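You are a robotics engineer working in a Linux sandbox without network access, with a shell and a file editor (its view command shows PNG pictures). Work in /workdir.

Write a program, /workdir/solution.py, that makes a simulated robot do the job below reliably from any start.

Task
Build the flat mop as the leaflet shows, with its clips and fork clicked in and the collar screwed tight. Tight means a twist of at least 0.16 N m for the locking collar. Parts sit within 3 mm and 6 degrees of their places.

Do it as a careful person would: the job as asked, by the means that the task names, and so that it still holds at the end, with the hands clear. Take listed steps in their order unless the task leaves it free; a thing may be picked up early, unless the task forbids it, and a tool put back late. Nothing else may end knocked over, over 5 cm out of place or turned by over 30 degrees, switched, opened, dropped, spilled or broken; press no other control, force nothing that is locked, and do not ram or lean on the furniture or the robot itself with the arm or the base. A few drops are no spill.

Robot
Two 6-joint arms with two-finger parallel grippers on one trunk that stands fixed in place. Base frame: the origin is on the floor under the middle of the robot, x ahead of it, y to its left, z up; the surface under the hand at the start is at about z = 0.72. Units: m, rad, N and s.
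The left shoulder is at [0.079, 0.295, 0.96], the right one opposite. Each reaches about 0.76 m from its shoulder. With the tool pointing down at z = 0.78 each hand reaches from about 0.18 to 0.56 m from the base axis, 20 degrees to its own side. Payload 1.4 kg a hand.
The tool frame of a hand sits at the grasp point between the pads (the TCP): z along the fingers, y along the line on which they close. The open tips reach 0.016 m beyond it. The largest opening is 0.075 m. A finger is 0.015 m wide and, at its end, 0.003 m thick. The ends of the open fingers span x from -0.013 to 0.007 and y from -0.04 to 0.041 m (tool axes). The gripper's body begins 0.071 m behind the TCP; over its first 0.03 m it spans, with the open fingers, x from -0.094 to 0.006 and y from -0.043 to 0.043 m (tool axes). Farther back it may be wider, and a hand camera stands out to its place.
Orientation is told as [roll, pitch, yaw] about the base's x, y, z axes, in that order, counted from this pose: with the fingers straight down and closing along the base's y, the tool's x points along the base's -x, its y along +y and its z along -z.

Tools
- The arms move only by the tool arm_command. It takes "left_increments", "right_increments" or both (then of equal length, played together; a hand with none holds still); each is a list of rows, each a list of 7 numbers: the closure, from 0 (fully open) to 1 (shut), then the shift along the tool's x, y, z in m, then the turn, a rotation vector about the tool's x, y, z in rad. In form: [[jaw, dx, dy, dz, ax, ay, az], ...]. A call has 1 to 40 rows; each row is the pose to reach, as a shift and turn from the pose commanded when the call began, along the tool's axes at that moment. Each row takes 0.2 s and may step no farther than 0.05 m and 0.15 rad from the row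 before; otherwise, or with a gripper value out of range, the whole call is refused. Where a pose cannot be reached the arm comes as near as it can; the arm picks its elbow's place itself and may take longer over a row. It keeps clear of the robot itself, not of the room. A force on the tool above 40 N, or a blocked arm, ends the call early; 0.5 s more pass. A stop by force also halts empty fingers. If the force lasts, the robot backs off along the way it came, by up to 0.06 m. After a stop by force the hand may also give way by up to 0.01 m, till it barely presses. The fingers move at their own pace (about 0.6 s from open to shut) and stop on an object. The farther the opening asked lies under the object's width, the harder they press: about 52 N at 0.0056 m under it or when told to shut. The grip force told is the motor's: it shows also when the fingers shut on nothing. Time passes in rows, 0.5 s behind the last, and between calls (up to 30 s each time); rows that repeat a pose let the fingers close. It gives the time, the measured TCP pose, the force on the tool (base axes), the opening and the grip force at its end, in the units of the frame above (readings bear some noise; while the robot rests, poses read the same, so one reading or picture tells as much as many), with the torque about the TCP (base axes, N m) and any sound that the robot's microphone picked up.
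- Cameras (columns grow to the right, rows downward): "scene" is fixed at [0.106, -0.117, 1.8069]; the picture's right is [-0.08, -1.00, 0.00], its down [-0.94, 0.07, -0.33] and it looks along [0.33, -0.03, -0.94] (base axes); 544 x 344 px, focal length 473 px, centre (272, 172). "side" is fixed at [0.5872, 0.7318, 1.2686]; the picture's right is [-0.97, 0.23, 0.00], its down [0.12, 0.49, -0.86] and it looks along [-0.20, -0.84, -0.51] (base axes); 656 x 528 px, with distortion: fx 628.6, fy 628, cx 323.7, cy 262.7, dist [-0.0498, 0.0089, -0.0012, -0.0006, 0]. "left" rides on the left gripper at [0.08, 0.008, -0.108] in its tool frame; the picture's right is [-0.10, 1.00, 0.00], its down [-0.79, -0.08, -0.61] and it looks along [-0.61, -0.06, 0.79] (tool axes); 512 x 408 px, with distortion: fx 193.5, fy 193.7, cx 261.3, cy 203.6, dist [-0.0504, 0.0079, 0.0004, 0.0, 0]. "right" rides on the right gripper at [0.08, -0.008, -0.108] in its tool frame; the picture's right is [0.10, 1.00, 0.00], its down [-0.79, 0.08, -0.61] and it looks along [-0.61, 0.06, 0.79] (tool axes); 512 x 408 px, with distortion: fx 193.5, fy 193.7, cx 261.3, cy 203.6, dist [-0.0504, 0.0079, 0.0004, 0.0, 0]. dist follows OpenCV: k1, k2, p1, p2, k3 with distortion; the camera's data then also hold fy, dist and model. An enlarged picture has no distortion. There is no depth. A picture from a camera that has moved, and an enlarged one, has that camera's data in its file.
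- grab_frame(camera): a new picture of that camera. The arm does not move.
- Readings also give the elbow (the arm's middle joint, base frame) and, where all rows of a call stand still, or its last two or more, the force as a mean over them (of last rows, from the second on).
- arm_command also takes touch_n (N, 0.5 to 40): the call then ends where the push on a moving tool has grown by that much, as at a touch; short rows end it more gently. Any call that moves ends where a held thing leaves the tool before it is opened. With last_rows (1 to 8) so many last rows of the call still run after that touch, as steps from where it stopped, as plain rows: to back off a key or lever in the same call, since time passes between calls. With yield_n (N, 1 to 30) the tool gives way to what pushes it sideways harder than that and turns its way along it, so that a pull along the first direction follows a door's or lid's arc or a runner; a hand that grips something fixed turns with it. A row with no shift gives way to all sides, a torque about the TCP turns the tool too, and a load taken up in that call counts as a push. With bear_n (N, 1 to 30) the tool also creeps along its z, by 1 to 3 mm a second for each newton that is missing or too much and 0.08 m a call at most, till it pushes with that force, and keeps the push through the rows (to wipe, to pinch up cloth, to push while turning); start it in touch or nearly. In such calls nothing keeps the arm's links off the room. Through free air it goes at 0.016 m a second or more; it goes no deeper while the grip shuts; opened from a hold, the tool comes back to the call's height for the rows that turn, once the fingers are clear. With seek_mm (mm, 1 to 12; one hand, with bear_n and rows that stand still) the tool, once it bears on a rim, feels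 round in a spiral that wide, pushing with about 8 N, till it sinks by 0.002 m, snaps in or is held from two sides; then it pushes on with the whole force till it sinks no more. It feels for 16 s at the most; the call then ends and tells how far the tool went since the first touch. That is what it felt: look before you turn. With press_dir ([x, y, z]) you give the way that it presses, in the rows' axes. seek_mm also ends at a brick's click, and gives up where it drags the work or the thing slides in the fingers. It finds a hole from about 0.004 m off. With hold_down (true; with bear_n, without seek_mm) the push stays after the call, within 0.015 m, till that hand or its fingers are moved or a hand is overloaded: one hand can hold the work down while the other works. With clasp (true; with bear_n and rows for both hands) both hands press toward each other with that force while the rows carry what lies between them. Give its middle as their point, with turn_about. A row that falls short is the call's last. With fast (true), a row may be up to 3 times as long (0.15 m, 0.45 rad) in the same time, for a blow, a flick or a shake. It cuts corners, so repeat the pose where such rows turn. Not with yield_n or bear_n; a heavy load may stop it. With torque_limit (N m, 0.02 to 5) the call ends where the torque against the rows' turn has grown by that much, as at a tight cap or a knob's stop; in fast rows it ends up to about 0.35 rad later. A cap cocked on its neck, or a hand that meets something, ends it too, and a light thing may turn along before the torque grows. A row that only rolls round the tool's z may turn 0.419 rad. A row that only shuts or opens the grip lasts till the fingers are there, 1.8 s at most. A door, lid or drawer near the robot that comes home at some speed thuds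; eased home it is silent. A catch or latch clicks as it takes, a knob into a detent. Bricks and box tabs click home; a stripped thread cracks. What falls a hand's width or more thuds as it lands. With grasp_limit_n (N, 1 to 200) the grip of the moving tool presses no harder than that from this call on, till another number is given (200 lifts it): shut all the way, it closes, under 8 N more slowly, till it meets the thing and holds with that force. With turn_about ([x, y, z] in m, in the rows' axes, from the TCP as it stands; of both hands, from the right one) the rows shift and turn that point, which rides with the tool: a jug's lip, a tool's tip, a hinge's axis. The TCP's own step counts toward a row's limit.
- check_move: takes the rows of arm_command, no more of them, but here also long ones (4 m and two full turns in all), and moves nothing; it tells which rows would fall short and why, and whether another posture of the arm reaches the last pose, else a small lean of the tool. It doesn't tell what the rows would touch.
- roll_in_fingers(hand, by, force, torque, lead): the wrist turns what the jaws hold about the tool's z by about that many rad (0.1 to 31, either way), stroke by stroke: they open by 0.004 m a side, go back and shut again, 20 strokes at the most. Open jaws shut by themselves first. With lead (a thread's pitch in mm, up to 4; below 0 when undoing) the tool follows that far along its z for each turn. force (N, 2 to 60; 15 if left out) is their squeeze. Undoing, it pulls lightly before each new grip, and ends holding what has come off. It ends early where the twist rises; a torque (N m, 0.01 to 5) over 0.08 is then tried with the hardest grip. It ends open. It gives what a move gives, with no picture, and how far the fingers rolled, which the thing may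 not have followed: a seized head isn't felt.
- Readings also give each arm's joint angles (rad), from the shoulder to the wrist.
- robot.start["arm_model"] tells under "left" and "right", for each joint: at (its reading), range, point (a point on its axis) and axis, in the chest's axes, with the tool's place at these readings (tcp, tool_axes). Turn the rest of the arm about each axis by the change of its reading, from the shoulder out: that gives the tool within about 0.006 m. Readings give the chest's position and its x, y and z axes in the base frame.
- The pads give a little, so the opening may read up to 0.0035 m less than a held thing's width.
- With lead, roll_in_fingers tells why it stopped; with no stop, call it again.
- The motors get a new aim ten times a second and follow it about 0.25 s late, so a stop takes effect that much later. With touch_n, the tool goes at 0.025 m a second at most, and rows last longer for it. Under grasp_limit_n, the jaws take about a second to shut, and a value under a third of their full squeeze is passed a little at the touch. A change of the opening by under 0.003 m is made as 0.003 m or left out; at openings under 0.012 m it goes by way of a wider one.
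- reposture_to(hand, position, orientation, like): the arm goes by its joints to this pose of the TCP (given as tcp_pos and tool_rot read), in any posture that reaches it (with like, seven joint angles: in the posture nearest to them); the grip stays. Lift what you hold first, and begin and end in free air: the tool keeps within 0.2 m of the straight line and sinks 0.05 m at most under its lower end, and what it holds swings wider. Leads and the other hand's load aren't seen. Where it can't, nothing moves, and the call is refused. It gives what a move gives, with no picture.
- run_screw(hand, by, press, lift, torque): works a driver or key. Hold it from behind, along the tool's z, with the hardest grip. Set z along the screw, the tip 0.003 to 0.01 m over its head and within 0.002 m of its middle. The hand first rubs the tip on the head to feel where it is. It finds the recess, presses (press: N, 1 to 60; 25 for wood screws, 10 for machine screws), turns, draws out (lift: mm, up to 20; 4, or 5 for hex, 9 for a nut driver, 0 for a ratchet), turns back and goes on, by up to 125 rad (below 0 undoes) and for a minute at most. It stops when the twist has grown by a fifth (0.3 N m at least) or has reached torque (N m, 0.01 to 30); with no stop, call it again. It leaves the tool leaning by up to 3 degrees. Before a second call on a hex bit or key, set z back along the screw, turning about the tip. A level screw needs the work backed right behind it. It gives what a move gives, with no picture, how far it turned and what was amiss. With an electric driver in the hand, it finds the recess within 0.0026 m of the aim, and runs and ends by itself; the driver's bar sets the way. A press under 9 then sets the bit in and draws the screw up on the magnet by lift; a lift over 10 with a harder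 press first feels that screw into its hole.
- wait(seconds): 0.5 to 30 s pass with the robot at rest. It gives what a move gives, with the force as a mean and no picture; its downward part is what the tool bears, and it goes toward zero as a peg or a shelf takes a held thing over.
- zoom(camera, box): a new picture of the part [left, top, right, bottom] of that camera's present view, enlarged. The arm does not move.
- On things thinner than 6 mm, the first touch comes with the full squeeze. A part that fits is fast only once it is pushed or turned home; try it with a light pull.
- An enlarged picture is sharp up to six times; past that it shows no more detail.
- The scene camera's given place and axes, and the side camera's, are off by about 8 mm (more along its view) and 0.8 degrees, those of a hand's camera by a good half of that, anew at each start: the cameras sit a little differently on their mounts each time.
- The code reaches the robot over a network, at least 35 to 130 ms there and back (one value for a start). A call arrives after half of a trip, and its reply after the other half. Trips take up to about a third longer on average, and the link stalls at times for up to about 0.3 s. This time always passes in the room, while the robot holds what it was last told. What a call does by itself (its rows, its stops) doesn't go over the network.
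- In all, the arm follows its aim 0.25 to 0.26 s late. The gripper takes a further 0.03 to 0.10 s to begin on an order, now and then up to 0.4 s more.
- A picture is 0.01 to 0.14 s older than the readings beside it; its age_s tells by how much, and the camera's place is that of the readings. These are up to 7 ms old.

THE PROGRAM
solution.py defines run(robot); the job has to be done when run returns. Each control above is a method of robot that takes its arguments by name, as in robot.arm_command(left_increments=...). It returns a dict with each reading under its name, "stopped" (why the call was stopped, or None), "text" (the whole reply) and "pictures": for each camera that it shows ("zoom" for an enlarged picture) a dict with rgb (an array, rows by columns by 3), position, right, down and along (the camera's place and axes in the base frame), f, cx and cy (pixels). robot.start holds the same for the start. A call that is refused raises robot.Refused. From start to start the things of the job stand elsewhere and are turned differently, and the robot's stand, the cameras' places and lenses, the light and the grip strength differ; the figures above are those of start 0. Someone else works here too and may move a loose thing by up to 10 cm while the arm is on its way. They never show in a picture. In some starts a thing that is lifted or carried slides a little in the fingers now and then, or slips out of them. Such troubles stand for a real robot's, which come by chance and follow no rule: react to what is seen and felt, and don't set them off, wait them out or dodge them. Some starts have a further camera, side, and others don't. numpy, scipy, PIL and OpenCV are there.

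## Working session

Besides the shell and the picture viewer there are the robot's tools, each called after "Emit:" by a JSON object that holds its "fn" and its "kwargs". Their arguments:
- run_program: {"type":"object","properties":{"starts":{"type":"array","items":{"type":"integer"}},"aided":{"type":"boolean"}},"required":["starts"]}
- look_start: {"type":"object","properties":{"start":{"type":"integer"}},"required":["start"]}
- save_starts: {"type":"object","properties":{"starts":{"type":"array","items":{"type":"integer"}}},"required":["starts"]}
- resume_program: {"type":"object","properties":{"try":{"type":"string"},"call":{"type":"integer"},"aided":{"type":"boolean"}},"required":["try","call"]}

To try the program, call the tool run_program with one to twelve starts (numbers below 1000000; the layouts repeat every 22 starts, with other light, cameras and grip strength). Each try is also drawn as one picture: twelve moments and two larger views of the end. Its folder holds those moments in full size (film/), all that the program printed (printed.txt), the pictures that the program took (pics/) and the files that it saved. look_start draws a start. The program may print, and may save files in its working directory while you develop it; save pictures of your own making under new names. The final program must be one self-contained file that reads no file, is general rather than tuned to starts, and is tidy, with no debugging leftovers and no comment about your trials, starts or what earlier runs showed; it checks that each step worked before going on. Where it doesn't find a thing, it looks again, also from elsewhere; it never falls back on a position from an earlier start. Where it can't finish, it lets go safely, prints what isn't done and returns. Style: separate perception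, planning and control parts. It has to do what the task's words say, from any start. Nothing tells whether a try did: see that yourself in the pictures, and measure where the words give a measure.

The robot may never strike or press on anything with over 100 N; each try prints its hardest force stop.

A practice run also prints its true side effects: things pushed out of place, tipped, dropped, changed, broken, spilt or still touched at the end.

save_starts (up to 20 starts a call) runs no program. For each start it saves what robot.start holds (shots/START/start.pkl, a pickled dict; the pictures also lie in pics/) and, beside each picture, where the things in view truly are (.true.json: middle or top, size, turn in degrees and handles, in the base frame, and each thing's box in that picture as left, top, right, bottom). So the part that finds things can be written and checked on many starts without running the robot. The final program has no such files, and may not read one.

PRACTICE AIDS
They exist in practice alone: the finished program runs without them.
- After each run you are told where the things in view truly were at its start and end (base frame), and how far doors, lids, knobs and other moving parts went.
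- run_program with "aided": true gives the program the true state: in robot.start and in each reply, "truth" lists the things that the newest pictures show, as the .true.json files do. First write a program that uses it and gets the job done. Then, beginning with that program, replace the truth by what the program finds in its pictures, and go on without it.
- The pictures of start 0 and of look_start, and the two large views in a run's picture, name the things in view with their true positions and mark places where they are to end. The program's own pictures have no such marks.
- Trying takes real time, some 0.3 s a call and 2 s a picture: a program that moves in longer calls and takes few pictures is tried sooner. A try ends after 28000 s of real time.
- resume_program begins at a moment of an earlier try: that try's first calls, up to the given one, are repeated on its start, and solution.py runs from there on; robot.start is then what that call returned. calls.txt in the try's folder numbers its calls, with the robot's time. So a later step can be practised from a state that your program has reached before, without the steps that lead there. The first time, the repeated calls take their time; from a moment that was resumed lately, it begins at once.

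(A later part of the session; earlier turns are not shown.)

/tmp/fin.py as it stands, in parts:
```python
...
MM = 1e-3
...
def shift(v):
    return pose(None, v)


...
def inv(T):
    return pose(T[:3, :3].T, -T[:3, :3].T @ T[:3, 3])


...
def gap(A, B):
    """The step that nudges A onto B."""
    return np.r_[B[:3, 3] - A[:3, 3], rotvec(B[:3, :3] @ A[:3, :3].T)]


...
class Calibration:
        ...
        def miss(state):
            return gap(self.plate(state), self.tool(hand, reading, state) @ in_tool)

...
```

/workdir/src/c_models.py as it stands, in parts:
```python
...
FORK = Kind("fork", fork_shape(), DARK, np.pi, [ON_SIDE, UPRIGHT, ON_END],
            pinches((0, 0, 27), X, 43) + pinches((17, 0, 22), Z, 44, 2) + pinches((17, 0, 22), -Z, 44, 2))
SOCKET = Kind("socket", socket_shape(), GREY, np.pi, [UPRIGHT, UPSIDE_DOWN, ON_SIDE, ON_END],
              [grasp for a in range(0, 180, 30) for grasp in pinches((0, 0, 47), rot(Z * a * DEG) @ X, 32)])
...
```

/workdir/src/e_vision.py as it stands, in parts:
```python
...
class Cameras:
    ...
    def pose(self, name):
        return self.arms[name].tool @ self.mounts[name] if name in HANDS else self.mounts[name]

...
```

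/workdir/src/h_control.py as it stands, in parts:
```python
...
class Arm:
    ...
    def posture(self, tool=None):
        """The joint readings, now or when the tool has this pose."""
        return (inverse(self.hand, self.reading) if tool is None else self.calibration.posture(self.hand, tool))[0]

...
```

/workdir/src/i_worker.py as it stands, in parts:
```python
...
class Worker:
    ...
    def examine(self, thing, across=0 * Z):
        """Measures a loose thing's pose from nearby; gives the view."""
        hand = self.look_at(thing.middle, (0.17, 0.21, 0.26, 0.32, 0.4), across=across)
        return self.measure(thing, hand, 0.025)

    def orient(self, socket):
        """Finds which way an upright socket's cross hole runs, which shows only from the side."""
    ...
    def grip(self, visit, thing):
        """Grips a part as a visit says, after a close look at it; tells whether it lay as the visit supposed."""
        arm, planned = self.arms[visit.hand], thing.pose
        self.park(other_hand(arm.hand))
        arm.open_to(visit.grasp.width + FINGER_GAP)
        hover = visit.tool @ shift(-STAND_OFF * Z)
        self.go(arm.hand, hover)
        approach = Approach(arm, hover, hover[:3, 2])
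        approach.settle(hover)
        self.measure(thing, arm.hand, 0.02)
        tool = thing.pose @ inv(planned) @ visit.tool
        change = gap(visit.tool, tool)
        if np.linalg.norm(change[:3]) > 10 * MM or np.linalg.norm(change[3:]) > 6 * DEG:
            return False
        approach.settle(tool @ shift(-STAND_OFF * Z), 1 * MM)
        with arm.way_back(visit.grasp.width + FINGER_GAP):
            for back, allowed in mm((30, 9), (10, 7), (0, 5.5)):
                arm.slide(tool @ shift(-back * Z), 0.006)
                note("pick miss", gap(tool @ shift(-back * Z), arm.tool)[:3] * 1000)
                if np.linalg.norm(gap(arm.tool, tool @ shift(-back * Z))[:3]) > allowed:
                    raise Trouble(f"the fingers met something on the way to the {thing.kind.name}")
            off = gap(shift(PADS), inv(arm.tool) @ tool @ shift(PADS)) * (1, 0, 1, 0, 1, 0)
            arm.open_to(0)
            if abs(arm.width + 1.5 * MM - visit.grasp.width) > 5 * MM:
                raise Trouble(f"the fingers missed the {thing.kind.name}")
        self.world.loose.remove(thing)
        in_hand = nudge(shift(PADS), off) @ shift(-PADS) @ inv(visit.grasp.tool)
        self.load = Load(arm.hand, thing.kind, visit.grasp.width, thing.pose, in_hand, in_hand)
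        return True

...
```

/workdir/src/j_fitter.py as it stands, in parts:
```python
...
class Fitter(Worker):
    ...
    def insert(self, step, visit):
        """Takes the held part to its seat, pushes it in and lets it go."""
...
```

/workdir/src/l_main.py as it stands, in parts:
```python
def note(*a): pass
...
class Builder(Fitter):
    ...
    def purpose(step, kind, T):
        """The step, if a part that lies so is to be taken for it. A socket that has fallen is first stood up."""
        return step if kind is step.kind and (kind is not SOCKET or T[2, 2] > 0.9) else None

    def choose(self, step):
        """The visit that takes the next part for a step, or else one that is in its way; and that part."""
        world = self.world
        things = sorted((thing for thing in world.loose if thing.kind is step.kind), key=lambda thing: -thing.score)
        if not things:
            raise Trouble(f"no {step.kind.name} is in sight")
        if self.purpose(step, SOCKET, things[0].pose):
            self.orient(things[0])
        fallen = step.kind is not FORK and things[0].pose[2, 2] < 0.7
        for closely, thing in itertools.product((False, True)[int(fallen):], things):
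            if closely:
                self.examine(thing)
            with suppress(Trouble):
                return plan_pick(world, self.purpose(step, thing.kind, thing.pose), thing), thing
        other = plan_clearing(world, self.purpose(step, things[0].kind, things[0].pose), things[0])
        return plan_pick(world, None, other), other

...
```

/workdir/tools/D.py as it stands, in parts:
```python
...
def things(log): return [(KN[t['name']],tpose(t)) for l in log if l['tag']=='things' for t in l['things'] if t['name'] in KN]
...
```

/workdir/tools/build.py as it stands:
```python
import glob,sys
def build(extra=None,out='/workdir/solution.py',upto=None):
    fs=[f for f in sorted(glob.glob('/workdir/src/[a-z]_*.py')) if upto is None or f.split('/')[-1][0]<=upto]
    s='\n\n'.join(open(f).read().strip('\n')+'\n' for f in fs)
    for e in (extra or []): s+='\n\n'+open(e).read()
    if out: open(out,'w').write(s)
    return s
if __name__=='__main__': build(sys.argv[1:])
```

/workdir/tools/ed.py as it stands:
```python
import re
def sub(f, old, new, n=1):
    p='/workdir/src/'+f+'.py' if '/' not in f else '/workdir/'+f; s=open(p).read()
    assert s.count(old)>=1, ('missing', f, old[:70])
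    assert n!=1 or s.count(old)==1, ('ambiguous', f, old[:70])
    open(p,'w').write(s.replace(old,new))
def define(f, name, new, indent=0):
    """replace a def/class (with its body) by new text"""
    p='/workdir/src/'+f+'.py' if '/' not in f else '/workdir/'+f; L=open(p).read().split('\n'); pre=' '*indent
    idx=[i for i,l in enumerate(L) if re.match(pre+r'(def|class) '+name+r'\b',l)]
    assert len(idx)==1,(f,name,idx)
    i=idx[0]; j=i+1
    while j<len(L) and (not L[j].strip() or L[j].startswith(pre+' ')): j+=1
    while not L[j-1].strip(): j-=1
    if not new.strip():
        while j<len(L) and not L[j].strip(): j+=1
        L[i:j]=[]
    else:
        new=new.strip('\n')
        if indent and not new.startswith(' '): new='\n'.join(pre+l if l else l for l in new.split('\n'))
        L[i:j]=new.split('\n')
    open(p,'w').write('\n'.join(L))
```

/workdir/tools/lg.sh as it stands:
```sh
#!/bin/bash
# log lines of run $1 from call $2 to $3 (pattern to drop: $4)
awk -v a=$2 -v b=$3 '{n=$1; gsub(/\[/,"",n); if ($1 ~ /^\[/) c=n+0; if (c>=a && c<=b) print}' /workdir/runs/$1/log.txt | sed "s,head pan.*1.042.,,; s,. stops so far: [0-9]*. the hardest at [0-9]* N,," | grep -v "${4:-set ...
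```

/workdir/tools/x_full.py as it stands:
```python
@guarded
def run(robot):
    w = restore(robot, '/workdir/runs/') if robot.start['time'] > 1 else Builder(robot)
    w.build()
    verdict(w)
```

```bash
cd /workdir; cat src/e_vision.py
```

```text
# =============================================================================
# Perception: the cameras and what is known of the table
# =============================================================================

def camera_pose(picture):
    axes = np.c_[picture["right"], picture["down"], picture["along"]]
    return pose(Rotation.from_matrix(axes).as_matrix(), picture["position"])


def around(point, radius):
    return point + radius * np.vstack([np.eye(3), -np.eye(3)])


def table_patch(xs, ys):
    return np.array(list(itertools.product(xs, ys, (TABLE_Z, TABLE_Z + 0.05))))


class Cameras:
    """Takes enlarged pictures of chosen places and gives each one its camera's true pose."""

    def __init__(self, link, arms):
        self.link, self.arms = link, arms
        self.lenses = {name: link.readings["pictures"][name] for name in ("scene", *HANDS)}
        self.mounts = {name: camera_pose(lens) for name, lens in self.lenses.items()}
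        for hand, arm in arms.items():
            self.mounts[hand] = inv(arm.reading) @ self.mounts[hand]
        self.chromas = {name: (0.0, 0.0) for name in self.lenses}

    def pose(self, name):
        return self.arms[name].tool @ self.mounts[name] if name in HANDS else self.mounts[name]

    def frame(self, name, points):
        """The part of the camera's plain picture that holds these points."""
        lens = self.lenses[name]
        size = np.array(lens["rgb"].shape[1::-1])
        if points is None:
            return [0, 0, *map(int, size)]
        local = apply(inv(self.pose(name)), points)
        rays = np.clip(local[:, :2] / np.maximum(local[:, 2:], 0.01), -1.6, 1.6)
        k1, k2 = lens.get("dist", (0, 0))[:2]
        squares = (rays**2).sum(axis=1, keepdims=True)
        uv = np.clip((lens["cx"], lens["cy"]) + lens["f"] * rays * (1 + k1 * squares + k2 * squares**2), 0, size)
        half = size / 2 * np.clip((np.ptp(uv, axis=0) / size).max(), 1 / 6, 1)
        middle = np.clip((uv.min(axis=0) + uv.max(axis=0)) / 2, half, size - half)
        return [int(v) for v in np.r_[middle - half, middle + half]]

    def look(self, name, points=None):
        reply = self.link.call("zoom", camera=name, box=self.frame(name, points))
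        picture, blockers = reply["pictures"]["zoom"], []
        for hand, arm in self.arms.items():
            if hand == name or name not in HANDS:
                solids = finger_solids(arm.width) + (HAND_BODY[:1] if hand == name else HAND_BODY)
                blockers += [solid.moved(arm.tool) for solid in solids]
        return View(picture["rgb"], self.pose(name), picture["f"], (picture["cx"] - 0.5, picture["cy"] - 0.5),
                    self.chromas[name], blockers)

    def balance(self, name):
        """Learns the table's colour in this camera's pictures; gives its whole view."""
        view = self.look(name)
        uv = view.project(disc(0.2, 0.01) + (0.45, -0.1, TABLE_Z))
        self.chromas[name] = view.table_chroma = np.median(chroma(sample(view.image, uv[view.shows(uv)])), axis=1)
        return view

    def fit_mount(self, hand):
        """Corrects a hand camera's place by the open fingers that it shows; tells whether they were clear."""
        arm = self.arms[hand]
        view = self.look(hand, apply(arm.tool, mm((20, 57, 10), (-20, -57, 10))))
        view.camera, view.blockers = self.mounts[hand], []
        fit = fit_fingertips(view, arm.width)
        if fit.support > 0.8:
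            self.mounts[hand] = inv(fit.pose) @ self.mounts[hand]
        return fit.support > 0.8

    def align(self, name, seen, true):
        """Corrects the scene camera's place by a thing on the table whose true pose has become known."""
        if name not in HANDS:
            correction = nudge(shift(seen[:3, 3]), gap(seen, true) * (1, 1, 1, 0, 0, 1)) @ shift(-seen[:3, 3])
            self.mounts[name] = correction @ self.mounts[name]

    def tiles(self, name):
        """Views that together cover the table."""
        return [self.look(name, table_patch(xs, (y - 0.23, y + 0.23)))
                for y in (-0.45, -0.08, 0.29) for xs in ((0.2, 0.52), (0.46, 0.8))]


class World:
    """Where the plate, the parts and the things around them are."""

    def __init__(self, calibration):
        self.calibration = calibration
        self.built, self.loose = [], []
        self.stand = self.leaflet = self.bare = None
        self.wall = -0.55

    @property
    def plate(self):
        return self.calibration.plate()

    def built_things(self):
        return [Thing(PLATE, self.plate)] + [Thing(kind, self.plate @ seat) for kind, seat in self.built]

    def fixtures(self):
        return self.built_things() + [thing for thing in (self.stand, self.leaflet) if thing]

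    def assembly(self):
        """The shape of the plate with the parts on it; those that may lie loosely only block the view."""
        return sum(((kind.shape if kind in (CLIP, FORK, SOCKET) else kind.shape.faceless(3 * MM)).moved(seat)
                    for kind, seat in self.built), PLATE.shape)

    def free_seats(self, step):
        return [seat for seat in step.seats if not any(seat is taken for _, taken in self.built)]

    def obstacles(self, without=None):
        solids = [box((-1, -2, 0), (2, self.wall + 0.01, 2)), box((-1, 0.58, 0), (2, 2, 1.05))]
        solids += [solid for thing in self.built_things() for solid in thing.solids]
        solids += [thing.hull.grown(5 * MM) for thing in self.loose if thing is not without]
        return solids + [thing.hull.grown(margin) for thing, margin in ((self.stand, 2 * MM), (self.leaflet, 0.015)) if thing]

    def blockers(self, without=None):
        return [solid for thing in self.fixtures() + self.loose if thing is not without for solid in thing.solids]


@dataclass
class Load:
    """A part in a hand, with its poses: where it lay, and in the tool's frame as last seen and as gripped or slid to."""
    hand: str
    kind: Kind
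    width: float
    lay: np.ndarray
    pose: np.ndarray
    gripped: np.ndarray
    troubles: int = 0

    @property
    def cloud(self):
        return apply(self.pose, self.kind.cloud)

    @property
    def grasp(self):
        return Grasp(inv(self.pose), self.width)


def find_plate(cameras, world, name):
    """The pose of the plate, with what is built on it, wherever a camera sees it."""
    assembly, fits = copy(PLATE), []
    assembly.shape = world.assembly()
    for place in [world.plate[:3, 3]] * bool(world.built) + teal_patches(cameras.balance(name)):
        poses = [PLATE.twin_near(T, world.plate) for T in rest_poses(PLATE, place)]
        fits.append(find_near(assembly, poses, cameras.look(name, around(place, 0.19)), 0.06, 10))
        if fits[-1].score > SURE:
            break
    best = max(fits, key=lambda fit: fit.score, default=NO_FIT)
    if best.score < LIKELY:
        raise Trouble("the plate is not in sight")
    return best.pose


def fit_plate(cameras, world, hand, radius=0.0, close_ups=(), load=None):
    """Fits the plate in a hand's view; with a radius, it is first searched for that far around its last place."""
    arm, T = cameras.arms[hand], world.plate
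    views = [cameras.look(hand, np.vstack([around(corner, 0.01 + radius) for corner in world.built_things()[0].hull.corners])),
             *close_ups]
    things = world.loose + [world.stand] + [load and Thing(load.kind, arm.tool @ load.pose)]
    blockers = [solid for thing in things if thing for solid in thing.solids]
    shape, starts = world.assembly(), [T]
    if radius:
        turned, grain = [T @ turn(Z * a * radius) for a in (-4, -2, 0, 2, 4)], max(3 * MM, radius / 6)
        starts += match(shape, turned, disc(radius, grain), views[0], grain, blockers, keep=2)
    if radius > 0.02:
        starts.append(find_near(PLATE, turned[1:4], views[0], radius, 10, blockers).pose)
    fit = max((fit_edges(shape, T, views, belief(0.01, 0.05), 4 * MM, blockers) for T in starts), key=lambda fit: fit.score)
    if fit.score < 0.45:
        raise Trouble("the plate is not where it was")
    return fit


def sight_plate(cameras, world, hand, *hints):
    """Fits the plate in a hand's view, which corrects both its place and the arm's errors; gives its pose.

    What this view tells little about is taken from the earlier ones.
    """
    arm, fit = cameras.arms[hand], fit_plate(cameras, world, hand, *hints)
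    in_tool = inv(arm.tool) @ fit.pose
    world.calibration.update(hand, arm.reading, fit)
    seen, known = arm.tool @ in_tool, belief(1.2 * MM, 0.3 * DEG)
    step = np.linalg.solve(fit.information / 4 + known, known @ gap(seen, world.plate))
    note("   fused", step[:3] * 1000, step[3:] / DEG, "of", gap(seen, world.plate)[:3] * 1000)
    return nudge(seen, step)


def sight_load(view, tool, load, blockers=()):
    """The load as a view shows it in the fingers, where it may have slid or, if nothing else fits, swung far."""
    pads, held = tool @ shift(PADS), shift(-PADS) @ load.gripped
    shape = load.kind.shape.moved(held)
    prior = belief(mm(1.5, 0.5, 1.5), 0.5 * DEG, tool[:3, :3])
    fit = kept = fit_edges(shape, tool @ load.pose @ inv(held), [view], prior, 2.5 * MM, blockers, pads)
    prior = belief(mm(3, 0.5, 3), np.array([0.7, 2, 0.7]) * DEG, tool[:3, :3])
    for swings in ((0,), range(-42, 43, 6)):
        swung = [pads @ turn(Y * a * DEG) for a in swings]
        starts = match(shape, swung, disc(0.014, 2 * MM, tool[:3, 0], tool[:3, 2]), view, 2 * MM, blockers)
        slid = max((fit_edges(shape, T, [view], prior, 3 * MM, blockers) for T in starts),
                   key=lambda fit: fit.score, default=kept)
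        note("   slid?", kept.score, slid.score, gap(pads, slid.pose)[:3] @ tool[:3, :3] * 1000, gap(pads, slid.pose)[3:] @ tool[:3, 1] / DEG)
        agreeing = slid.support * slid.count / (fit.support * fit.count + 1e-9)
        if slid.score > fit.score + 0.18 and agreeing > 1 or slid.score > fit.score and agreeing > 1.5:
            fit = slid
        if fit.score > 0.45 and fit.count > 25:
            break
    if fit.score < 0.25:
        raise Trouble(f"the {load.kind.name} is not seen in the fingers")
    seen = inv(tool) @ fit.pose @ held
    return replace(load, pose=seen, gripped=load.gripped if fit is kept else seen)


def sight_thing(cameras, world, hand, thing, radius):
    """The pose of a loose thing within the radius of its last place, and the hand's view that shows it.

    The socket looks much the same after a quarter turn, and is taken to be turned as before.
    """
    kind, blockers = thing.kind, world.blockers(thing)
    view = cameras.look(hand, np.vstack([around(corner, radius + 0.005) for corner in thing.hull.corners]))
    lean = 2 * DEG if kind is TUBE else 0.6 * DEG
    prior = belief((0.02, 0.02, 2.5 * MM), (lean, lean, 0.3))
    turns = (0,) if not kind.period and thing.pose[2, 2] > 0.9 else (-10, 0, 10)
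    poses = [turn(Z * a * DEG, thing.middle) @ thing.pose for a in turns]
    fits = [fit_edges(kind.shape, T, [view], prior, 3 * MM, blockers)
            for T in match(kind.shape, poses, disc(radius, 2 * MM), view, 2 * MM, blockers, keep=2)]
    if kind is not TUBE and all(fit.score < 0.7 for fit in fits):
        fits.append(find_near(kind, rest_poses(kind, thing.middle, 1), view, radius, 2, blockers))
    fit = max(fits, key=lambda fit: fit.score, default=NO_FIT)
    if fit.score < 0.8 and floor_at([Thing(PLATE, world.plate)], thing.hull.corners[:, None] + ring(0.01, 0, 6)).any():
        leaning = find_leaning(kind, thing.pose, view, radius, blockers)
        fit = leaning if leaning.score > fit.score + 0.1 else fit
    if fit.score < LIKELY:
        raise Trouble(f"the {kind.name} is not where it was")
    if kind is SOCKET and abs(fit.pose[:3, 0] @ thing.pose[:3, 0]) < 0.7:
        fit = fit_edges(kind.shape, fit.pose @ QUARTER_TURN, [view], prior, 2 * MM, blockers)
    return fit.pose, view


def sight_tube(view, foot, blockers):
    """The pose of the tube, which leans by its play over the pose of its foot."""
    fits = []
    for T in match(TUBE.shape, [foot], disc(0.02, 1.5 * MM), view, 1.5 * MM, blockers):
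        T = pose(align(Z, apply(T, TUBE_LENGTH * Z) - foot[:3, 3]) @ foot[:3, :3], foot[:3, 3])
        fits.append(fit_edges(TUBE.shape, T, [view], belief(1.5 * MM, 4 * DEG), 2 * MM, blockers, foot))
    fit = max(fits, key=lambda fit: fit.score, default=NO_FIT)
    if fit.score < LIKELY or angle(fit.pose[:3, 2], Z) > 5 * DEG:
        raise Trouble("the tube is not seen in the socket")
    return fit.pose


def sight_knob(view, place):
    """Where the end of the tube's knob is, near a place under the collar; or None."""
    shape, prior = knob_shape(), belief(mm(5, 5, 1), 0.2 * DEG)
    starts = match(shape, [shift(place)], disc(7 * MM, 1 * MM), view, 1 * MM)
    fit = max((fit_edges(shape, T, [view], prior, 1.5 * MM) for T in starts), key=lambda fit: fit.support, default=NO_FIT)
    return fit.pose[:3, 3] if fit.support > 0.7 else None


def sight_seated(view, step, seat, blockers):
    """The fit of a part in its seat or anywhere on the last of its way there. A pin that is far out hangs its head."""
    kind, stages = step.kind, [(seat, np.arange(-min(step.depth, 0.04), 2 * MM, 1.5 * MM))]
    if kind is PIN:
        stages = [(seat, mm(*np.arange(-25, 2, 1.5))), (seat @ DROOP, mm(*np.arange(-39, -20, 1.5)))]
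    starts = []
    for T, depths in stages:
        rolled = [T @ turn(X * a * DEG) for a in (range(-40, 41, 10) if kind is PIN else [0])]
        starts += match(kind.shape, rolled, np.outer(depths, T[:3, :3] @ step.way), view, 1.5 * MM, blockers)
    shifts, turns = ((3, 0.8, 0.8), (10, 2, 2)) if kind is PIN else ((2, 2, 2), (2, 2, 2))
    prior = belief(mm(*shifts), np.array(turns) * DEG, seat[:3, :3])
    fit = fit_edges(kind.shape, seat, [view], prior, 2.5 * MM, blockers)
    for T in starts:
        other = fit_edges(kind.shape, T, [view], prior, 2.5 * MM, blockers)
        fit = other if other.score > fit.score + 0.05 else fit
    return fit
```

```bash
cd /workdir; cp -r src src_bak_061; python - <<'EOF'
import sys; sys.path.insert(0,'tools')
from ed import *
sub('l_main', '''        if self.purpose(step, SOCKET, things[0].pose):
            self.orient(things[0])
        fallen = step.kind is not FORK and things[0].pose[2, 2] < 0.7
        for closely, thing in itertools.product((False, True)[int(fallen):], things):
            if closely:
                self.examine(thing)
''', '''        fallen = step.kind is not FORK and things[0].pose[2, 2] < 0.7
        for closely, thing in itertools.product((False, True)[int(fallen):], things):
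            if closely:
                self.examine(thing)
            if self.purpose(step, SOCKET, thing.pose):
                self.orient(thing)
''')
EOF
sed -n 25,48p src/l_main.py; tools/lg.sh 061_start62 425 500 | head -90
```

```text
        """The step, if a part that lies so is to be taken for it. A socket that has fallen is first stood up."""
        return step if kind is step.kind and (kind is not SOCKET or T[2, 2] > 0.9) else None

    def choose(self, step):
        """The visit that takes the next part for a step, or else one that is in its way; and that part."""
        world = self.world
        things = sorted((thing for thing in world.loose if thing.kind is step.kind), key=lambda thing: -thing.score)
        if not things:
            raise Trouble(f"no {step.kind.name} is in sight")
        fallen = step.kind is not FORK and things[0].pose[2, 2] < 0.7
        for closely, thing in itertools.product((False, True)[int(fallen):], things):
            if closely:
                self.examine(thing)
            if self.purpose(step, SOCKET, thing.pose):
                self.orient(thing)
            with suppress(Trouble):
                return plan_pick(world, self.purpose(step, thing.kind, thing.pose), thing), thing
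        other = plan_clearing(world, self.purpose(step, things[0].kind, things[0].pose), things[0])
        return plan_pick(world, None, other), other

    def bring(self, step):
        """Brings a part to its seat, with as many new grips as that needs."""
        for _ in range(12):
            if self.load is None and not self.pick(*self.choose(step)):
[425] SEATED pin [-0.82 -0.07 -0.16 3.5 -0.26 1.12] 0.833 err [-6.6 -0.5 0.5] true [0.38, -0.093, 0.762] yaw 99.0 tilt 3
[426] plate 1.00 0.88 n31 err [-2. 1.1 4.8] true [0.381, -0.103, 0.729] yaw -82.0 tilt 0 yaw -83.3
[426] fused [0.9 -2.19 -3.97] [0.66 -0.11 -0.74] of [0.55 -2.19 -4.32]
[427] SEATED socket [0. 0. 0. 0. 0. 0.] 0.000 err [-1.5 0.1 -0.3] true [0.381, -0.104, 0.783] yaw 99.0 tilt 0
[430] plate 0.82 0.85 n185 err [-3.7 -0.7 0.2] true [0.381, -0.103, 0.729] yaw -82.0 tilt 0 yaw -82.4
[430] fused [-0.03 -0.2 0.04] [-0.14 0.11 -0.04] of [0.11 -0.24 -0.05]
[431] SEATED socket [-0.3 -0.46 0.87 -0.18 1.63 1.85] 0.713 err [-3.9 -0.4 -0.6] true [0.381, -0.104, 0.783] yaw 99.0 tilt 0
[431] plan r-22,r-22 cost 0.464 at [0.52 -0.19 0.84] spare 75
[434] lead [-2.65 5.5 6.86 -5.68 -1.05 -3.91] run [1. -1. -1. 1. 1. 1.] q [0.52 0.78 1.19 1.13 0.39 -1.5] [-0.28 -1.42 -4.24]
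[435] thing 0.99 0.93 n96 tube err [-3.3 -2.7 0.3] true [0.523, -0.194, 0.834] yaw -111.0 tilt 0 yaw 68.5
[436] lead [-3.18 6.25 6.21 -6.39 -1.07 -5.11] run [1. -1. -1. 1. 1. 1.] q [0.52 0.79 1.18 1.14 0.4 -1.49] [0.37 -1.6 -4.55]
[437] pick miss [-0.19 -0.09 -0.89]
[438] pick miss [0.02 0.08 1.44]
[439] pick miss [-1.88 -1.02 -5.16]
[442] TROUBLE the fingers met something on the way to the tube 
[446] plate 0.75 0.91 n255 
[448] plate 0.79 0.94 n215 err [-3.1 -1.7 0.6] true [0.381, -0.103, 0.729] yaw -82.0 tilt 0 yaw -82.4
[448] fused [0.22 0.12 -0.22] [0.12 -0.18 0.08] of [0.27 0.15 -0.51]
[456] search stand [0.85]
[456] search collar [0.7]
[456] found tube 0.650 [0.52 -0.2 0.83] err [-4.4 -1.3 0.4] true [0.523, -0.194, 0.834] yaw -111.0 tilt 0
[456] found collar 0.703 [0.62 -0.01 0.73] err [-2.5 -2.6 0.7] true [0.626, -0.009, 0.733] yaw 86.0 tilt 0
[456] found stand 0.855 [0.52 -0.2 0.75] err [-3.7 -1. 0.4] true [0.523, -0.194, 0.745] yaw -111.0 tilt 0
[456] found leaflet 0.776 [0.77 -0.24 0.86] 
[456] wall -0.543
[456] plan r-22,r-22 cost 0.463 at [0.52 -0.19 0.84] spare 76
[460] lead [-3.49 4.62 0.3 -1.14 -1.47 -7.15] run [1. -1. -1. 1. 1. 1.] q [0.52 0.78 1.2 1.13 0.39 -1.49] [0.57 -1.32 -2.23]
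[461] thing 0.99 0.93 n96 tube err [-3.2 -2.7 -0.3] true [0.523, -0.194, 0.834] yaw -111.0 tilt 0 yaw 69.8
[462] lead [-4.04 6.7 -2.56 0.99 -0.97 -3.84] run [1. -1. -1. 1. 1. 1.] q [0.52 0.79 1.19 1.13 0.4 -1.49] [0.74 -1.94 -2.55]
[463] pick miss [0.28 0.6 1.33]
[464] pick miss [0.76 -0.24 0.62]
[465] pick miss [-2.14 -1.46 -5.08]
[468] TROUBLE the fingers met something on the way to the tube 
[472] plate 0.75 0.91 n255 
[474] plate 0.81 0.90 n219 err [-3. -2.1 0.6] true [0.381, -0.103, 0.729] yaw -82.0 tilt 0 yaw -82.5
[474] fused [0.21 0.12 -0.23] [0.11 -0.15 0.07] of [0.27 0.16 -0.52]
[482] search stand [0.86]
[482] search collar [0.72]
[482] found tube 0.650 [0.52 -0.2 0.83] err [-4.1 -1.4 0.3] true [0.523, -0.194, 0.834] yaw -111.0 tilt 0
[482] found collar 0.719 [0.62 -0.01 0.73] err [-2.2 -3.2 0.6] true [0.626, -0.009, 0.733] yaw 86.0 tilt 0
[482] found stand 0.860 [0.52 -0.2 0.75] err [-3.6 -1.7 0.3] true [0.523, -0.194, 0.745] yaw -111.0 tilt 0
[482] found leaflet 0.776 [0.77 -0.24 0.86] 
[482] wall -0.543
[482] plan r-22,r-22 cost 0.461 at [0.52 -0.2 0.84] spare 95
[485] lead [2.85 6.64 -1.23 -0.92 -4.2 4.85] run [-1. -1. -1. 1. 1. -1.] q [-0.05 0.68 1.37 1. -0.39 1.59] [0.09 1.86 -2.07]
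[486] thing 0.94 0.85 n96 tube err [-5.2 -0.8 0.2] true [0.523, -0.194, 0.834] yaw -111.0 tilt 0 yaw 65.3
[488] lead [1.7 9.1 -2.1 -0.69 -3.76 -0.66] run [-1. -1. -1. 1. 1. -1.] q [-0.05 0.68 1.36 1. -0.39 1.59] [0.29 1.13 -2.48]
[489] pick miss [0.62 0.07 0.45]
[490] pick miss [-0.58 0.54 0.78]
[491] pick miss [0.1 -0.64 -0.52]
[494] slid? 0.937 0.927 [0.39 0.1 -3.22] 0.083
[494] load 0.97 0.94 n50 [0.29 0.03 -3.02 -0.56 0.08 -0.24] err [-5.2 -1.4 0.6] true [0.521, -0.193, 0.888] yaw -111.0 tilt 1
[494] plan r-22 cost 0.309 at [0.38 -0.11 0.89] spare 175
[496] lead [-3.96 2.14 6.06 -9.44 -6.66 -0.61] run [1. -1. -1. 1. 1. 1.] q [0.27 0.26 1.81 0.95 -0.39 1.68] [0.71 -0.33 -1.43]
[497] slid? 0.938 0.964 [0.92 -0.3 -3.39] 0.589
[497] load 0.98 0.93 n52 [0.66 -0.29 -2.95 -0.21 0.52 -0.09] err [-4.8 -2.3 -0.2] true [0.382, -0.102, 0.939] yaw -96.0 tilt 1
[498] plate 0.77 0.90 n184 err [-4.7 -1.3 -1.] true [0.381, -0.103, 0.729] yaw -82.0 tilt 0 yaw -82.6
[498] fused [0.04 -0.09 1.19] [-0.59 0.01 0.04] of [0.65 -0.17 1.08]
[498] line 0 [-0.54 0.31 7.35] [0.26 -0.46 -0.]
```

```bash
cd /workdir; tools/lg.sh 061_start60 165 215 "CHECKPOINT\|settle" | head -60
```

```text
[166] cmd left 1 {} F [0.1 0.5 0.3] T [0.04 0.01 -0.04] w 44.4 | 
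[168] plate 0.93 0.98 n256 err [-16.6 -4.1 1.] true [0.458, -0.11, 0.729] yaw -90.0 tilt 0 yaw 89.6
[168] fused [-0.06 -0.04 -0.21] [-0.09 0.25 0.04] of [-0.1 -0.02 -0.9]
[169] SEATED clip [-0.15 -0.01 0.36 0.44 0.41 -0.04] 0.940 err [-16.3 -3.3 -0.6] true [0.481, -0.016, 0.74] yaw 132.0 tilt 0
[169] PRINT The clip has clicked in.
[172] thing 0.93 0.97 n85 clip err [-13.1 -1.7 1.4] true [0.438, 0.124, 0.73] yaw 40.0 tilt 0 yaw 6.9
[172] plan r-22,r-22 cost 1.410 at [0.42 0.12 0.75] spare 25
[174] cmd right 1 {} F [-0.4 0.6 -0.3] T [-0.01 -0.01 -0.01] w 48.1 | 
[177] lead [-3.84 10.95 -15.86 6.9 -0.65 -0.31] run [1. -1. -1. 1. 1. 1.] q [1.09 1.13 0.86 0.96 0.33 -1.77] [2.13 -0.31 -1.55]
[178] thing 1.00 0.90 n64 clip err [-12. -3. 1.6] true [0.438, 0.124, 0.73] yaw 40.0 tilt 0 yaw 41.6
[182] PRINT Trouble: something holds up the right hand.
[182] TROUBLE something holds up the right hand 
[186] plate 0.88 0.97 n320 
[188] plate 0.95 0.98 n289 err [-16.8 -5.7 0.1] true [0.458, -0.11, 0.729] yaw -90.0 tilt 0 yaw 89.6
[188] fused [0.2 0.06 -0.2] [0.08 -0.08 0.08] of [0.24 0.07 -0.15]
[196] search stand [0.77]
[196] search clip [0.71 0.7]
[196] search collar [0.75 0.22]
[196] search pin [0.83]
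[196] search fork [0.74]
[196] search socket [0.73]
[196] found tube 0.650 [0.52 -0.33 0.83] err [-15.9 -3.4 0.9] true [0.536, -0.329, 0.834] yaw -80.0 tilt 0
[196] found clip 0.705 [0.42 0.12 0.73] err [-14.8 -5.4 -0.5] true [0.438, 0.124, 0.73] yaw 40.0 tilt 0
[196] found clip 0.697 [0.62 -0.08 0.73] err [-16.9 -6.4 -0.5] true [0.634, -0.078, 0.73] yaw -130.0 tilt 0
[196] found collar 0.747 [0.66 -0.35 0.73] err [-19.3 -4.9 0.9] true [0.679, -0.343, 0.733] yaw -31.0 tilt 0
[196] found pin 0.831 [0.57 -0. 0.73] err [-15.2 -5.9 0.1] true [0.582, 0.001, 0.728] yaw -64.0 tilt 0
[196] found fork 0.738 [0.34 -0.13 0.74] err [-16.3 -4.8 0.8] true [0.354, -0.129, 0.736] yaw -28.0 tilt 90
[196] found socket 0.732 [0.43 -0.37 0.76] err [-18. -7.2 0.5] true [0.449, -0.364, 0.759] yaw 6.0 tilt 0
[196] found stand 0.771 [0.52 -0.33 0.75] err [-17.2 -4.4 0.9] true [0.536, -0.329, 0.745] yaw -80.0 tilt 0
[196] found leaflet 0.741 [0.8 -0.46 0.86] 
[196] wall -0.744
[196] plan r-14,r-15 cost 1.406 at [0.42 0.12 0.75] spare 36
[197] cmd right 1 {} F [-1.1 0.1 -0.8] T [0.01 -0.01 0.06] w 48.1 | 
[200] lead [-5.61 3.22 14.86 -13.26 -3.57 -8.1] run [1. -1. -1. 1. 1. 1.] q [1.03 1.04 0.99 0.9 0.18 -1.98] [1.26 -2.64 -5.7]
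[201] thing 1.00 0.92 n64 clip err [-12.6 -3. -0.] true [0.438, 0.124, 0.73] yaw 40.0 tilt 0 yaw 14.8
[202] lead [-5.13 5.17 7.11 -6.4 -4.2 -5.49] run [1. -1. -1. 1. 1. 1.] q [1.02 1.06 0.95 0.93 0.18 -1.98] [0.96 -1.89 -4.]
[203] pick miss [-0.04 -1.34 -0.69]
[204] pick miss [-0.38 0.55 0.22]
[205] pick miss [-0.08 -0.56 0.11]
[206] cmd right 1 {} F [-0.2 0. 0.5] T [0. 0.01 0.01] w 26.5 | 
[208] slid? 0.721 0.731 [0.96 0.04 -2.53] -0.419
[208] load 0.81 0.82 n65 [0.57 0.1 -1.97 0.02 -0.1 0.] err [-12.7 -3. 3.] true [0.438, 0.121, 0.75] yaw 40.0 tilt 1
[208] plan r-15,r0,r0 cost 2.869 at [0.32 0. 0.75] spare 71
[210] slid? 0.679 0.724 [-1.36 0.26 1.67] 0.453
[210] load 0.77 0.81 n64 [-0.94 0.21 1.06 0.03 0.12 0.01] err [-17. -2.8 -0.7] true [0.337, 0.002, 0.744] yaw -28.0 tilt 1
[212] lead [-5.67 6.72 1.19 -0. -2.29 -2.02] run [1. -1. -1. 1. 1. 1.] q [1.02 0.99 1.29 0.94 0.14 -0.77] [0.55 -1.92 -2.2]
[213] down [0.64 -0.58 -1.54] [-0.8 -0.2 -1.5]
[215] cmd right 1 {} F [-0.5 0.6 0.2] T [-0.02 -0.02 -0.02] w 44.4 | 
```

```bash
cd /workdir; cat src/h_control.py; tools/lg.sh 061_start60 172 183 "XXXX" 250;  tools/lg.sh 061_start62 432 442 "XXXX" 250
```

```text
# =============================================================================
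# Control: the arms
# =============================================================================

ROW_SHIFT, ROW_TURN, MOST_ROWS, MOST_CALLS = 0.04, 0.11, 40, 20


def eased(count):
    """Shares of a way for that many rows, the first and last ones shorter."""
    steps = np.minimum(np.minimum(np.arange(count), np.arange(count)[::-1]) + 1.0, 2)
    return np.cumsum(steps) / steps.sum()


def joint_rows(hand, start, goal, pace=1.0):
    shares = np.linspace(0, 1, 41)
    T = forward(hand, start + np.outer(shares, goal - start))
    turns = Rotation.from_matrix(T[1:, :3, :3] @ T[:-1, :3, :3].transpose(0, 2, 1)).magnitude()
    effort = np.maximum(np.linalg.norm(np.diff(T[:, :3, 3], axis=0), axis=1) / ROW_SHIFT, turns / ROW_TURN) / pace
    effort = np.r_[0, np.cumsum(effort + 1e-9)]
    shares = np.interp(eased(int(effort[-1]) + 2) * effort[-1], effort, shares)
    return list(forward(hand, start + np.outer(shares, goal - start)))


class Arm:
    """One soft arm. It is told true poses, which its calibration turns into those of its readings.

    Its aim is the pose last commanded, which is only guessed after a call that has stopped or fallen short. Its
    lead is how far the joints' aims had to be ahead of them, against weight and friction, at the last stop in free air.
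    """

    def __init__(self, link, hand, calibration):
        self.link, self.hand, self.calibration = link, hand, calibration
        self.closure, self.lead = 1 - self.width / WIDEST, np.zeros(6)
        self.aim, self.guessed = self.reading, False

    def read(self, name):
        return np.array(self.link.readings[f"{self.hand}_{name}"], float)

    @property
    def reading(self):
        return pose(Rotation.from_euler("xyz", self.read("tool_rot")).as_matrix() @ TOOL_DOWN, self.read("tcp_pos"))

    @property
    def tool(self):
        return self.calibration.tool(self.hand, self.reading)

    @property
    def joints(self):
        return inverse(self.hand, self.tool)[0]

    @property
    def width(self):
        return float(self.read("gripper_width"))

    @property
    def push(self):
        """The force that the tool exerts."""
        return -self.read("wrist_force")

    def posture(self, tool=None):
        """The joint readings, now or when the tool has this pose."""
        return (inverse(self.hand, self.reading) if tool is None else self.calibration.posture(self.hand, tool))[0]

    def play(self, aims, leaning=False):
        """Runs through the aims in as many calls as they need. An arm that leans may end early, and tells if it did not."""
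        for _ in range(MOST_CALLS):
            steps = inv(self.aim) @ np.array(aims[:MOST_ROWS])
            turns = Rotation.from_matrix(steps[:, :3, :3]).as_rotvec()
            count = np.argmax(np.r_[np.linalg.norm(turns, axis=1), np.inf] > 2)
            rows = np.c_[np.full(len(steps), np.clip(self.closure, 0, 1)), steps[:, :3, 3], turns][:count]
            reply = self.link.call("arm_command", **{f"{self.hand}_increments": rows.tolist()})
            stopped, short = reply["stopped"], re.search(r"out of reach.*?row (\d+)", reply["text"])
            played, aims = aims[:count], aims[count:]
            self.aim = played[-1]
            if stopped or short:
                self.aim, self.guessed = played[int(short[1]) - 1] if leaning and not stopped else self.reading, True
                if leaning:
                    return False
                if stopped:
                    raise Trouble(f"the {self.hand} arm {stopped}")
                aims = aims and joint_rows(self.hand, self.posture(), inverse(self.hand, aims[0])[0]) + aims[1:]
            if not aims:
                return True
        raise Trouble(f"the {self.hand} arm does not get there")

    def follow(self, postures, pace=1.0, leaning=False):
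        postures = [inverse(self.hand, self.aim)[0], *postures]
        aims = [T for a, b in zip(postures, postures[1:]) for T in joint_rows(self.hand, a, b, pace)]
        return self.play(aims + aims[-1:] * 2, leaning)

    def travel(self, route):
        """Follows a route through free air, where the aim is known to lie by the reading."""
        if self.guessed:
            self.aim, self.guessed = self.reading, False
        self.follow([np.clip(self.posture(T), JOINT_LOW + 0.02, JOINT_HIGH - 0.02) for T in forward(self.hand, route[1:])])

    def slide(self, tool, step=0.012):
        """Goes straight to a pose, keeping the lead that the joints' aims have now."""
        start, q = self.tool, self.posture()
        lead, way = inverse(self.hand, self.aim)[0] - q, gap(start, tool)
        count = int(max(np.linalg.norm(way[:3]) / step, np.linalg.norm(way[3:]) / (0.6 * ROW_TURN),
                        np.abs(self.posture(tool) - q).max() / (8 * step))) + 1
        aims = [forward(self.hand, self.posture(nudge(start, way * (k + 1) / count)) + lead) for k in range(count)]
        self.play(aims + aims[-1:] * 2)

    def exert(self, force, point, tool=None):
        """Leans on what the hand touches, here or at a pose, with about this force at a point; tells whether it could."""
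        q = self.posture(tool)
        return self.follow([q + self.lead + give(self.hand, q, point, force)], 0.3, leaning=True)

    def relax(self):
        self.follow([self.posture() + self.lead], 0.4)

    def open_to(self, width):
        self.closure = 1 - min(width, WIDEST) / WIDEST
        self.play([self.aim])

    @contextmanager
    def way_back(self, width=None):
        """If the work within fails, the hand goes back to where it is now, first opening to the width if one is given."""
        start = self.tool
        try:
            yield
        except Trouble:
            self.relax()
            if width:
                self.open_to(width)
            self.slide(start, 0.006)
            raise


class Approach:
    """Stops of an arm near one pose, each with a run-up in which every joint moves as it will along the way.

    So play and friction act alike at each stop, and what the aim must lead by is learnt from the earlier ones.
    """

    def __init__(self, arm, tool, way):
        back = arm.posture(shift(-0.012 * unit(way)) @ tool) - arm.posture(tool)
        self.arm, self.way, self.leads = arm, unit(way), []
        self.run_up = np.where(back < -0.002, -1, 1) * np.clip(np.abs(back), 0.018, 0.07)

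    def settle(self, tool, tolerance=np.inf, point=PADS):
        """Comes to the pose, again and again till a point of the tool is that near its line."""
        arm, goal = self.arm, self.arm.posture(tool)
        for attempt in range(6):
            aim = goal + (np.mean(self.leads[-4:], axis=0) if self.leads else 0)
            arm.follow([aim + self.run_up, aim + self.run_up, aim], 0.5)
            self.leads.append(aim - arm.posture())
            miss = apply(arm.tool, point) - apply(tool, point)
            note("   settle", miss * 1000)
            if np.hypot(np.linalg.norm(np.cross(miss, self.way)), miss @ self.way / 4) < tolerance * (1 + attempt / 4):
                break
            if attempt > 1 and np.linalg.norm(miss) > 6 * MM:
                raise Trouble(f"something holds up the {arm.hand} hand")
        arm.lead = np.mean(self.leads[-2:], axis=0)
        note("   lead", arm.lead * 1000, "run", np.sign(self.run_up), "q", goal, (arm.aim - arm.reading)[:3, 3] * 1000)


class Link:
    """The connection to the robot, with its newest readings and whether the last catch heard took or gave way."""

    def __init__(self, robot):
        self.robot, self.readings, self.latched = robot, robot.start, False

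    def call(self, name, **arguments):
        try:
            reply = getattr(self.robot, name)(**arguments)
        except self.robot.Refused as refusal:
            raise Trouble(f"{name} was refused: {refusal}") from refusal
        for sound in re.findall("snap|click|pop", " ".join(re.findall("heard: (.*)", reply["text"]))):
            self.latched = sound != "pop"
        if "left_tcp_pos" in reply:
            self.readings = reply
        return reply
[172] thing 0.93 0.97 n85 clip err [-13.1 -1.7 1.4] true [0.438, 0.124, 0.73] yaw 40.0 tilt 0 yaw 6.9
[172] plan r-22,r-22 cost 1.410 at [0.42 0.12 0.75] spare 25
[174] cmd right 1 {} F [-0.4 0.6 -0.3] T [-0.01 -0.01 -0.01] w 48.1 | 
[177] settle [-2.06 0.34 1.51]
[177] lead [-3.84 10.95 -15.86 6.9 -0.65 -0.31] run [1. -1. -1. 1. 1. 1.] q [1.09 1.13 0.86 0.96 0.33 -1.77] [2.13 -0.31 -1.55]
[178] thing 1.00 0.90 n64 clip err [-12. -3. 1.6] true [0.438, 0.124, 0.73] yaw 40.0 tilt 0 yaw 41.6
[179] settle [0.4 1.49 2.46]
[180] settle [0.23 0.97 2.65]
[181] settle [0.71 1.88 1.78]
[182] settle [-0.83 -2.16 -7.86]
[182] PRINT Trouble: something holds up the right hand.
[182] TROUBLE something holds up the right hand 
[182] CHECKPOINT trouble
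[432] cmd right 1 {} F [0.9 0.5 -0.4] T [-0.03 0.04 -0.05] w 41.3 | 
[434] settle [0.39 1.41 4.14]
[434] lead [-2.65 5.5 6.86 -5.68 -1.05 -3.91] run [1. -1. -1. 1. 1. 1.] q [0.52 0.78 1.19 1.13 0.39 -1.5] [-0.28 -1.42 -4.24]
[435] thing 0.99 0.93 n96 tube err [-3.3 -2.7 0.3] true [0.523, -0.194, 0.834] yaw -111.0 tilt 0 yaw 68.5
[436] settle [-0.69 0.15 0.35]
[436] lead [-3.18 6.25 6.21 -6.39 -1.07 -5.11] run [1. -1. -1. 1. 1. 1.] q [0.52 0.79 1.18 1.14 0.4 -1.49] [0.37 -1.6 -4.55]
[437] pick miss [-0.19 -0.09 -0.89]
[438] pick miss [0.02 0.08 1.44]
[439] pick miss [-1.88 -1.02 -5.16]
[441] cmd right 1 {} F [-2.2 -1. 0.2] T [0. -0.02 -0.02] w 41.3 | 
[442] PRINT Trouble: the fingers met something on the way to the tube.
[442] TROUBLE the fingers met something on the way to the tube 
[442] CHECKPOINT trouble
```

```bash
cd /workdir; python - <<'EOF'
import sys; sys.path.insert(0,'tools')
from ed import *
sub('i_worker', '''                note("pick miss", gap(tool @ shift(-back * Z), arm.tool)[:3] * 1000)
                if np.linalg.norm(gap(arm.tool, tool @ shift(-back * Z))[:3]) > allowed:
''', '''                miss = (inv(tool) @ arm.tool)[:3, 3] + back * Z
                note("pick miss", miss * 1000)
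                if np.linalg.norm(miss - max(miss[2], 0) / 2 * Z) > allowed:
''')
sub('h_control', '''        arm, goal = self.arm, self.arm.posture(tool)
        for attempt in range(6):
''', '''        arm, goal, misses = self.arm, self.arm.posture(tool), []
        for attempt in range(6):
''')
sub('h_control', '''            if attempt > 1 and np.linalg.norm(miss) > 6 * MM:
''', '''            misses.append(np.linalg.norm(miss))
            if attempt > 1 and min(misses[-2:]) > 6 * MM:
''')
EOF
cat tools/final.py; cat tools/mk.sh; cat src/k_screw.py
```

```text
import re,sys
sys.path.insert(0,'/workdir/tools')
from build import build
s=build(out=None)
s=re.sub(r'^ *(note|_seated|_turned|checkpoint)\(.*\)\n','',s,flags=re.M)
s=s.replace('def note(*a): pass\n','')
open(sys.argv[1] if len(sys.argv)>1 else '/workdir/solution.py','w').write(s)
#!/bin/bash
# tools/mk.sh [checkpoint]  -> debug build
cd /workdir
cat > tools/x_full.py <<F
@guarded
def run(robot):
    w = restore(robot, '/workdir/runs/$1') if robot.start['time'] > 1 else Builder(robot)
    ${2:-w.build()}
    verdict(w)
F
python tools/build.py tools/x_debug.py tools/x_full.py
cd /tmp && python -c "
import sys; sys.path.insert(0,'/workdir'); import solution"
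# =============================================================================
# Control: screwing the collar tight
# =============================================================================

SCREW_PRESS, MOST_TURNS = 5.0, 6
USUAL_FRICTION, TWIST_RISING, TWIST_AIM = 0.1, 0.09, 0.225


class Screwing:
    """Strokes of one hand round the tube. The first is made in the air, to learn what the aims must lead by.

    The torque read during the free strokes is the joints' friction; what comes on top of it is the collar's twist.
    """

    def __init__(self, worker):
        self.worker, self.world = worker, worker.world
        self.collar = COLLAR_SEAT @ shift(5 * MM * Z)
        hand, self.orbit = plan_orbit(self.world, self.world.plate @ self.collar)
        self.arm, self.leads, self.friction = worker.arms[hand], [], []
        self.approach = None

    def sight(self):
        """The tool's poses along the stroke, after a look at the plate."""
        self.world.calibration.loosen_plate(2 * MM)
        return sight_plate(self.worker.cameras, self.world, self.arm.hand, 0.01) @ self.collar @ self.orbit

    def rehearse(self):
        arm, tools = self.arm, self.world.plate @ self.collar @ self.orbit
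        self.worker.park(other_hand(arm.hand))
        arm.open_to(COLLAR_WIDTH + FINGER_GAP + 8 * MM)
        self.worker.go(arm.hand, tools[0] @ shift(-0.04 * Z))
        tools = self.sight()
        arm.slide(tools[0], 0.006)
        self.approach = Approach(arm, tools[0], tools[1, :3, 3] - tools[0, :3, 3])
        self.approach.settle(tools[0], 1 * MM)
        self.leads = [self.approach.leads[-1]]
        for tool in tools[1:]:
            aim = arm.posture(tool) + np.mean(self.leads[-2:], axis=0)
            arm.play([forward(arm.hand, aim)] * 3)
            self.leads.append(aim - arm.posture())
        sight_plate(self.worker.cameras, self.world, arm.hand, 0.01)
        self.turn_back(tools)

    def turn_back(self, tools):
        self.arm.follow([self.arm.posture(tool) for tool in (*tools[::-4], tools[0])])

    def stroke(self):
        """Grips the collar, turns it as far as the hand can and lets it go; gives its twist if it has got tight."""
        arm, link, tools = self.arm, self.worker.link, self.sight()
        self.approach.settle(tools[0], 0.8 * MM)
        centre, marks = apply(tools[0], PADS), np.arange(len(tools))
        aims = np.array([q + lead + give(arm.hand, q, centre, -SCREW_PRESS * Z)
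                         for q, lead in zip(map(arm.posture, tools), self.leads)])
        friction = np.mean(self.friction or [np.full(len(marks), USUAL_FRICTION)], axis=0)
        friction = np.convolve(np.pad(friction, 2, "edge"), np.ones(5) / 5, "valid")
        torques, twists, at = [], [0.0], 0.0
        try:
            arm.open_to(0)
            if abs(arm.width + 1.5 * MM - COLLAR_WIDTH) > 3 * MM:
                raise Trouble("the fingers missed the collar")
            self.refasten()
            arm.follow([aims[0]], 0.3)
            latched = link.latched
            while at < marks[-1] - 0.01 and np.mean(twists[-3:]) < TWIST_AIM and link.latched >= latched:
                at = min(at + (1 / 3 if max(twists[-2:]) > TWIST_RISING or at < 0.9 else 1), marks[-1])
                arm.play([forward(arm.hand, [np.interp(at, marks, column) for column in aims.T])] * 4)
                arm.lead = self.leads[round(at)]
                lever = np.cross(arm.tool[:3, 3] - centre, arm.read("wrist_force"))
                torques.append((at, arm.read("torque")[2] + lever[2]))
                twists.append(torques[-1][1] - np.interp(at, marks, friction))
                _turned(self, at, torques[-1][1], twists[-1], centre)
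            twist, enough = (max(twists[-3:]), 2 * TWIST_RISING) if link.latched < latched else (np.mean(twists[-3:]), TWIST_AIM)
            self.refasten()
        finally:
            arm.relax()
            arm.open_to(COLLAR_WIDTH + FINGER_GAP)
        if not self.friction or max(np.convolve(twists, np.ones(3) / 3)) < TWIST_RISING:
            self.friction.append(np.interp(marks, *np.transpose(torques)))
        self.turn_back(tools[:int(at) + 1])
        return twist if twist >= enough else None

    def refasten(self):
        """If the fork has been heard to come loose, presses it back in through the gripped collar."""
        if not self.worker.link.latched:
            self.arm.relax()
            self.worker.bear(self.arm, PADS, (8, 14, 18, 22))

    def run(self):
        """Turns the collar till it is tight."""
        self.rehearse()
        try:
            for _ in range(int(MOST_TURNS * 60 / (len(self.orbit) - 1)) + 1):
                twist = self.stroke()
                if twist:
                    print(f"The collar has taken a twist of {twist:.2f} N m.")
                    return
            raise Trouble("the collar does not get tight")
        finally:
            self.arm.slide(self.arm.tool @ shift(-0.045 * Z), 0.006)
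```

```bash
cd /workdir; tools/mk.sh
```

```text
(no output)
```

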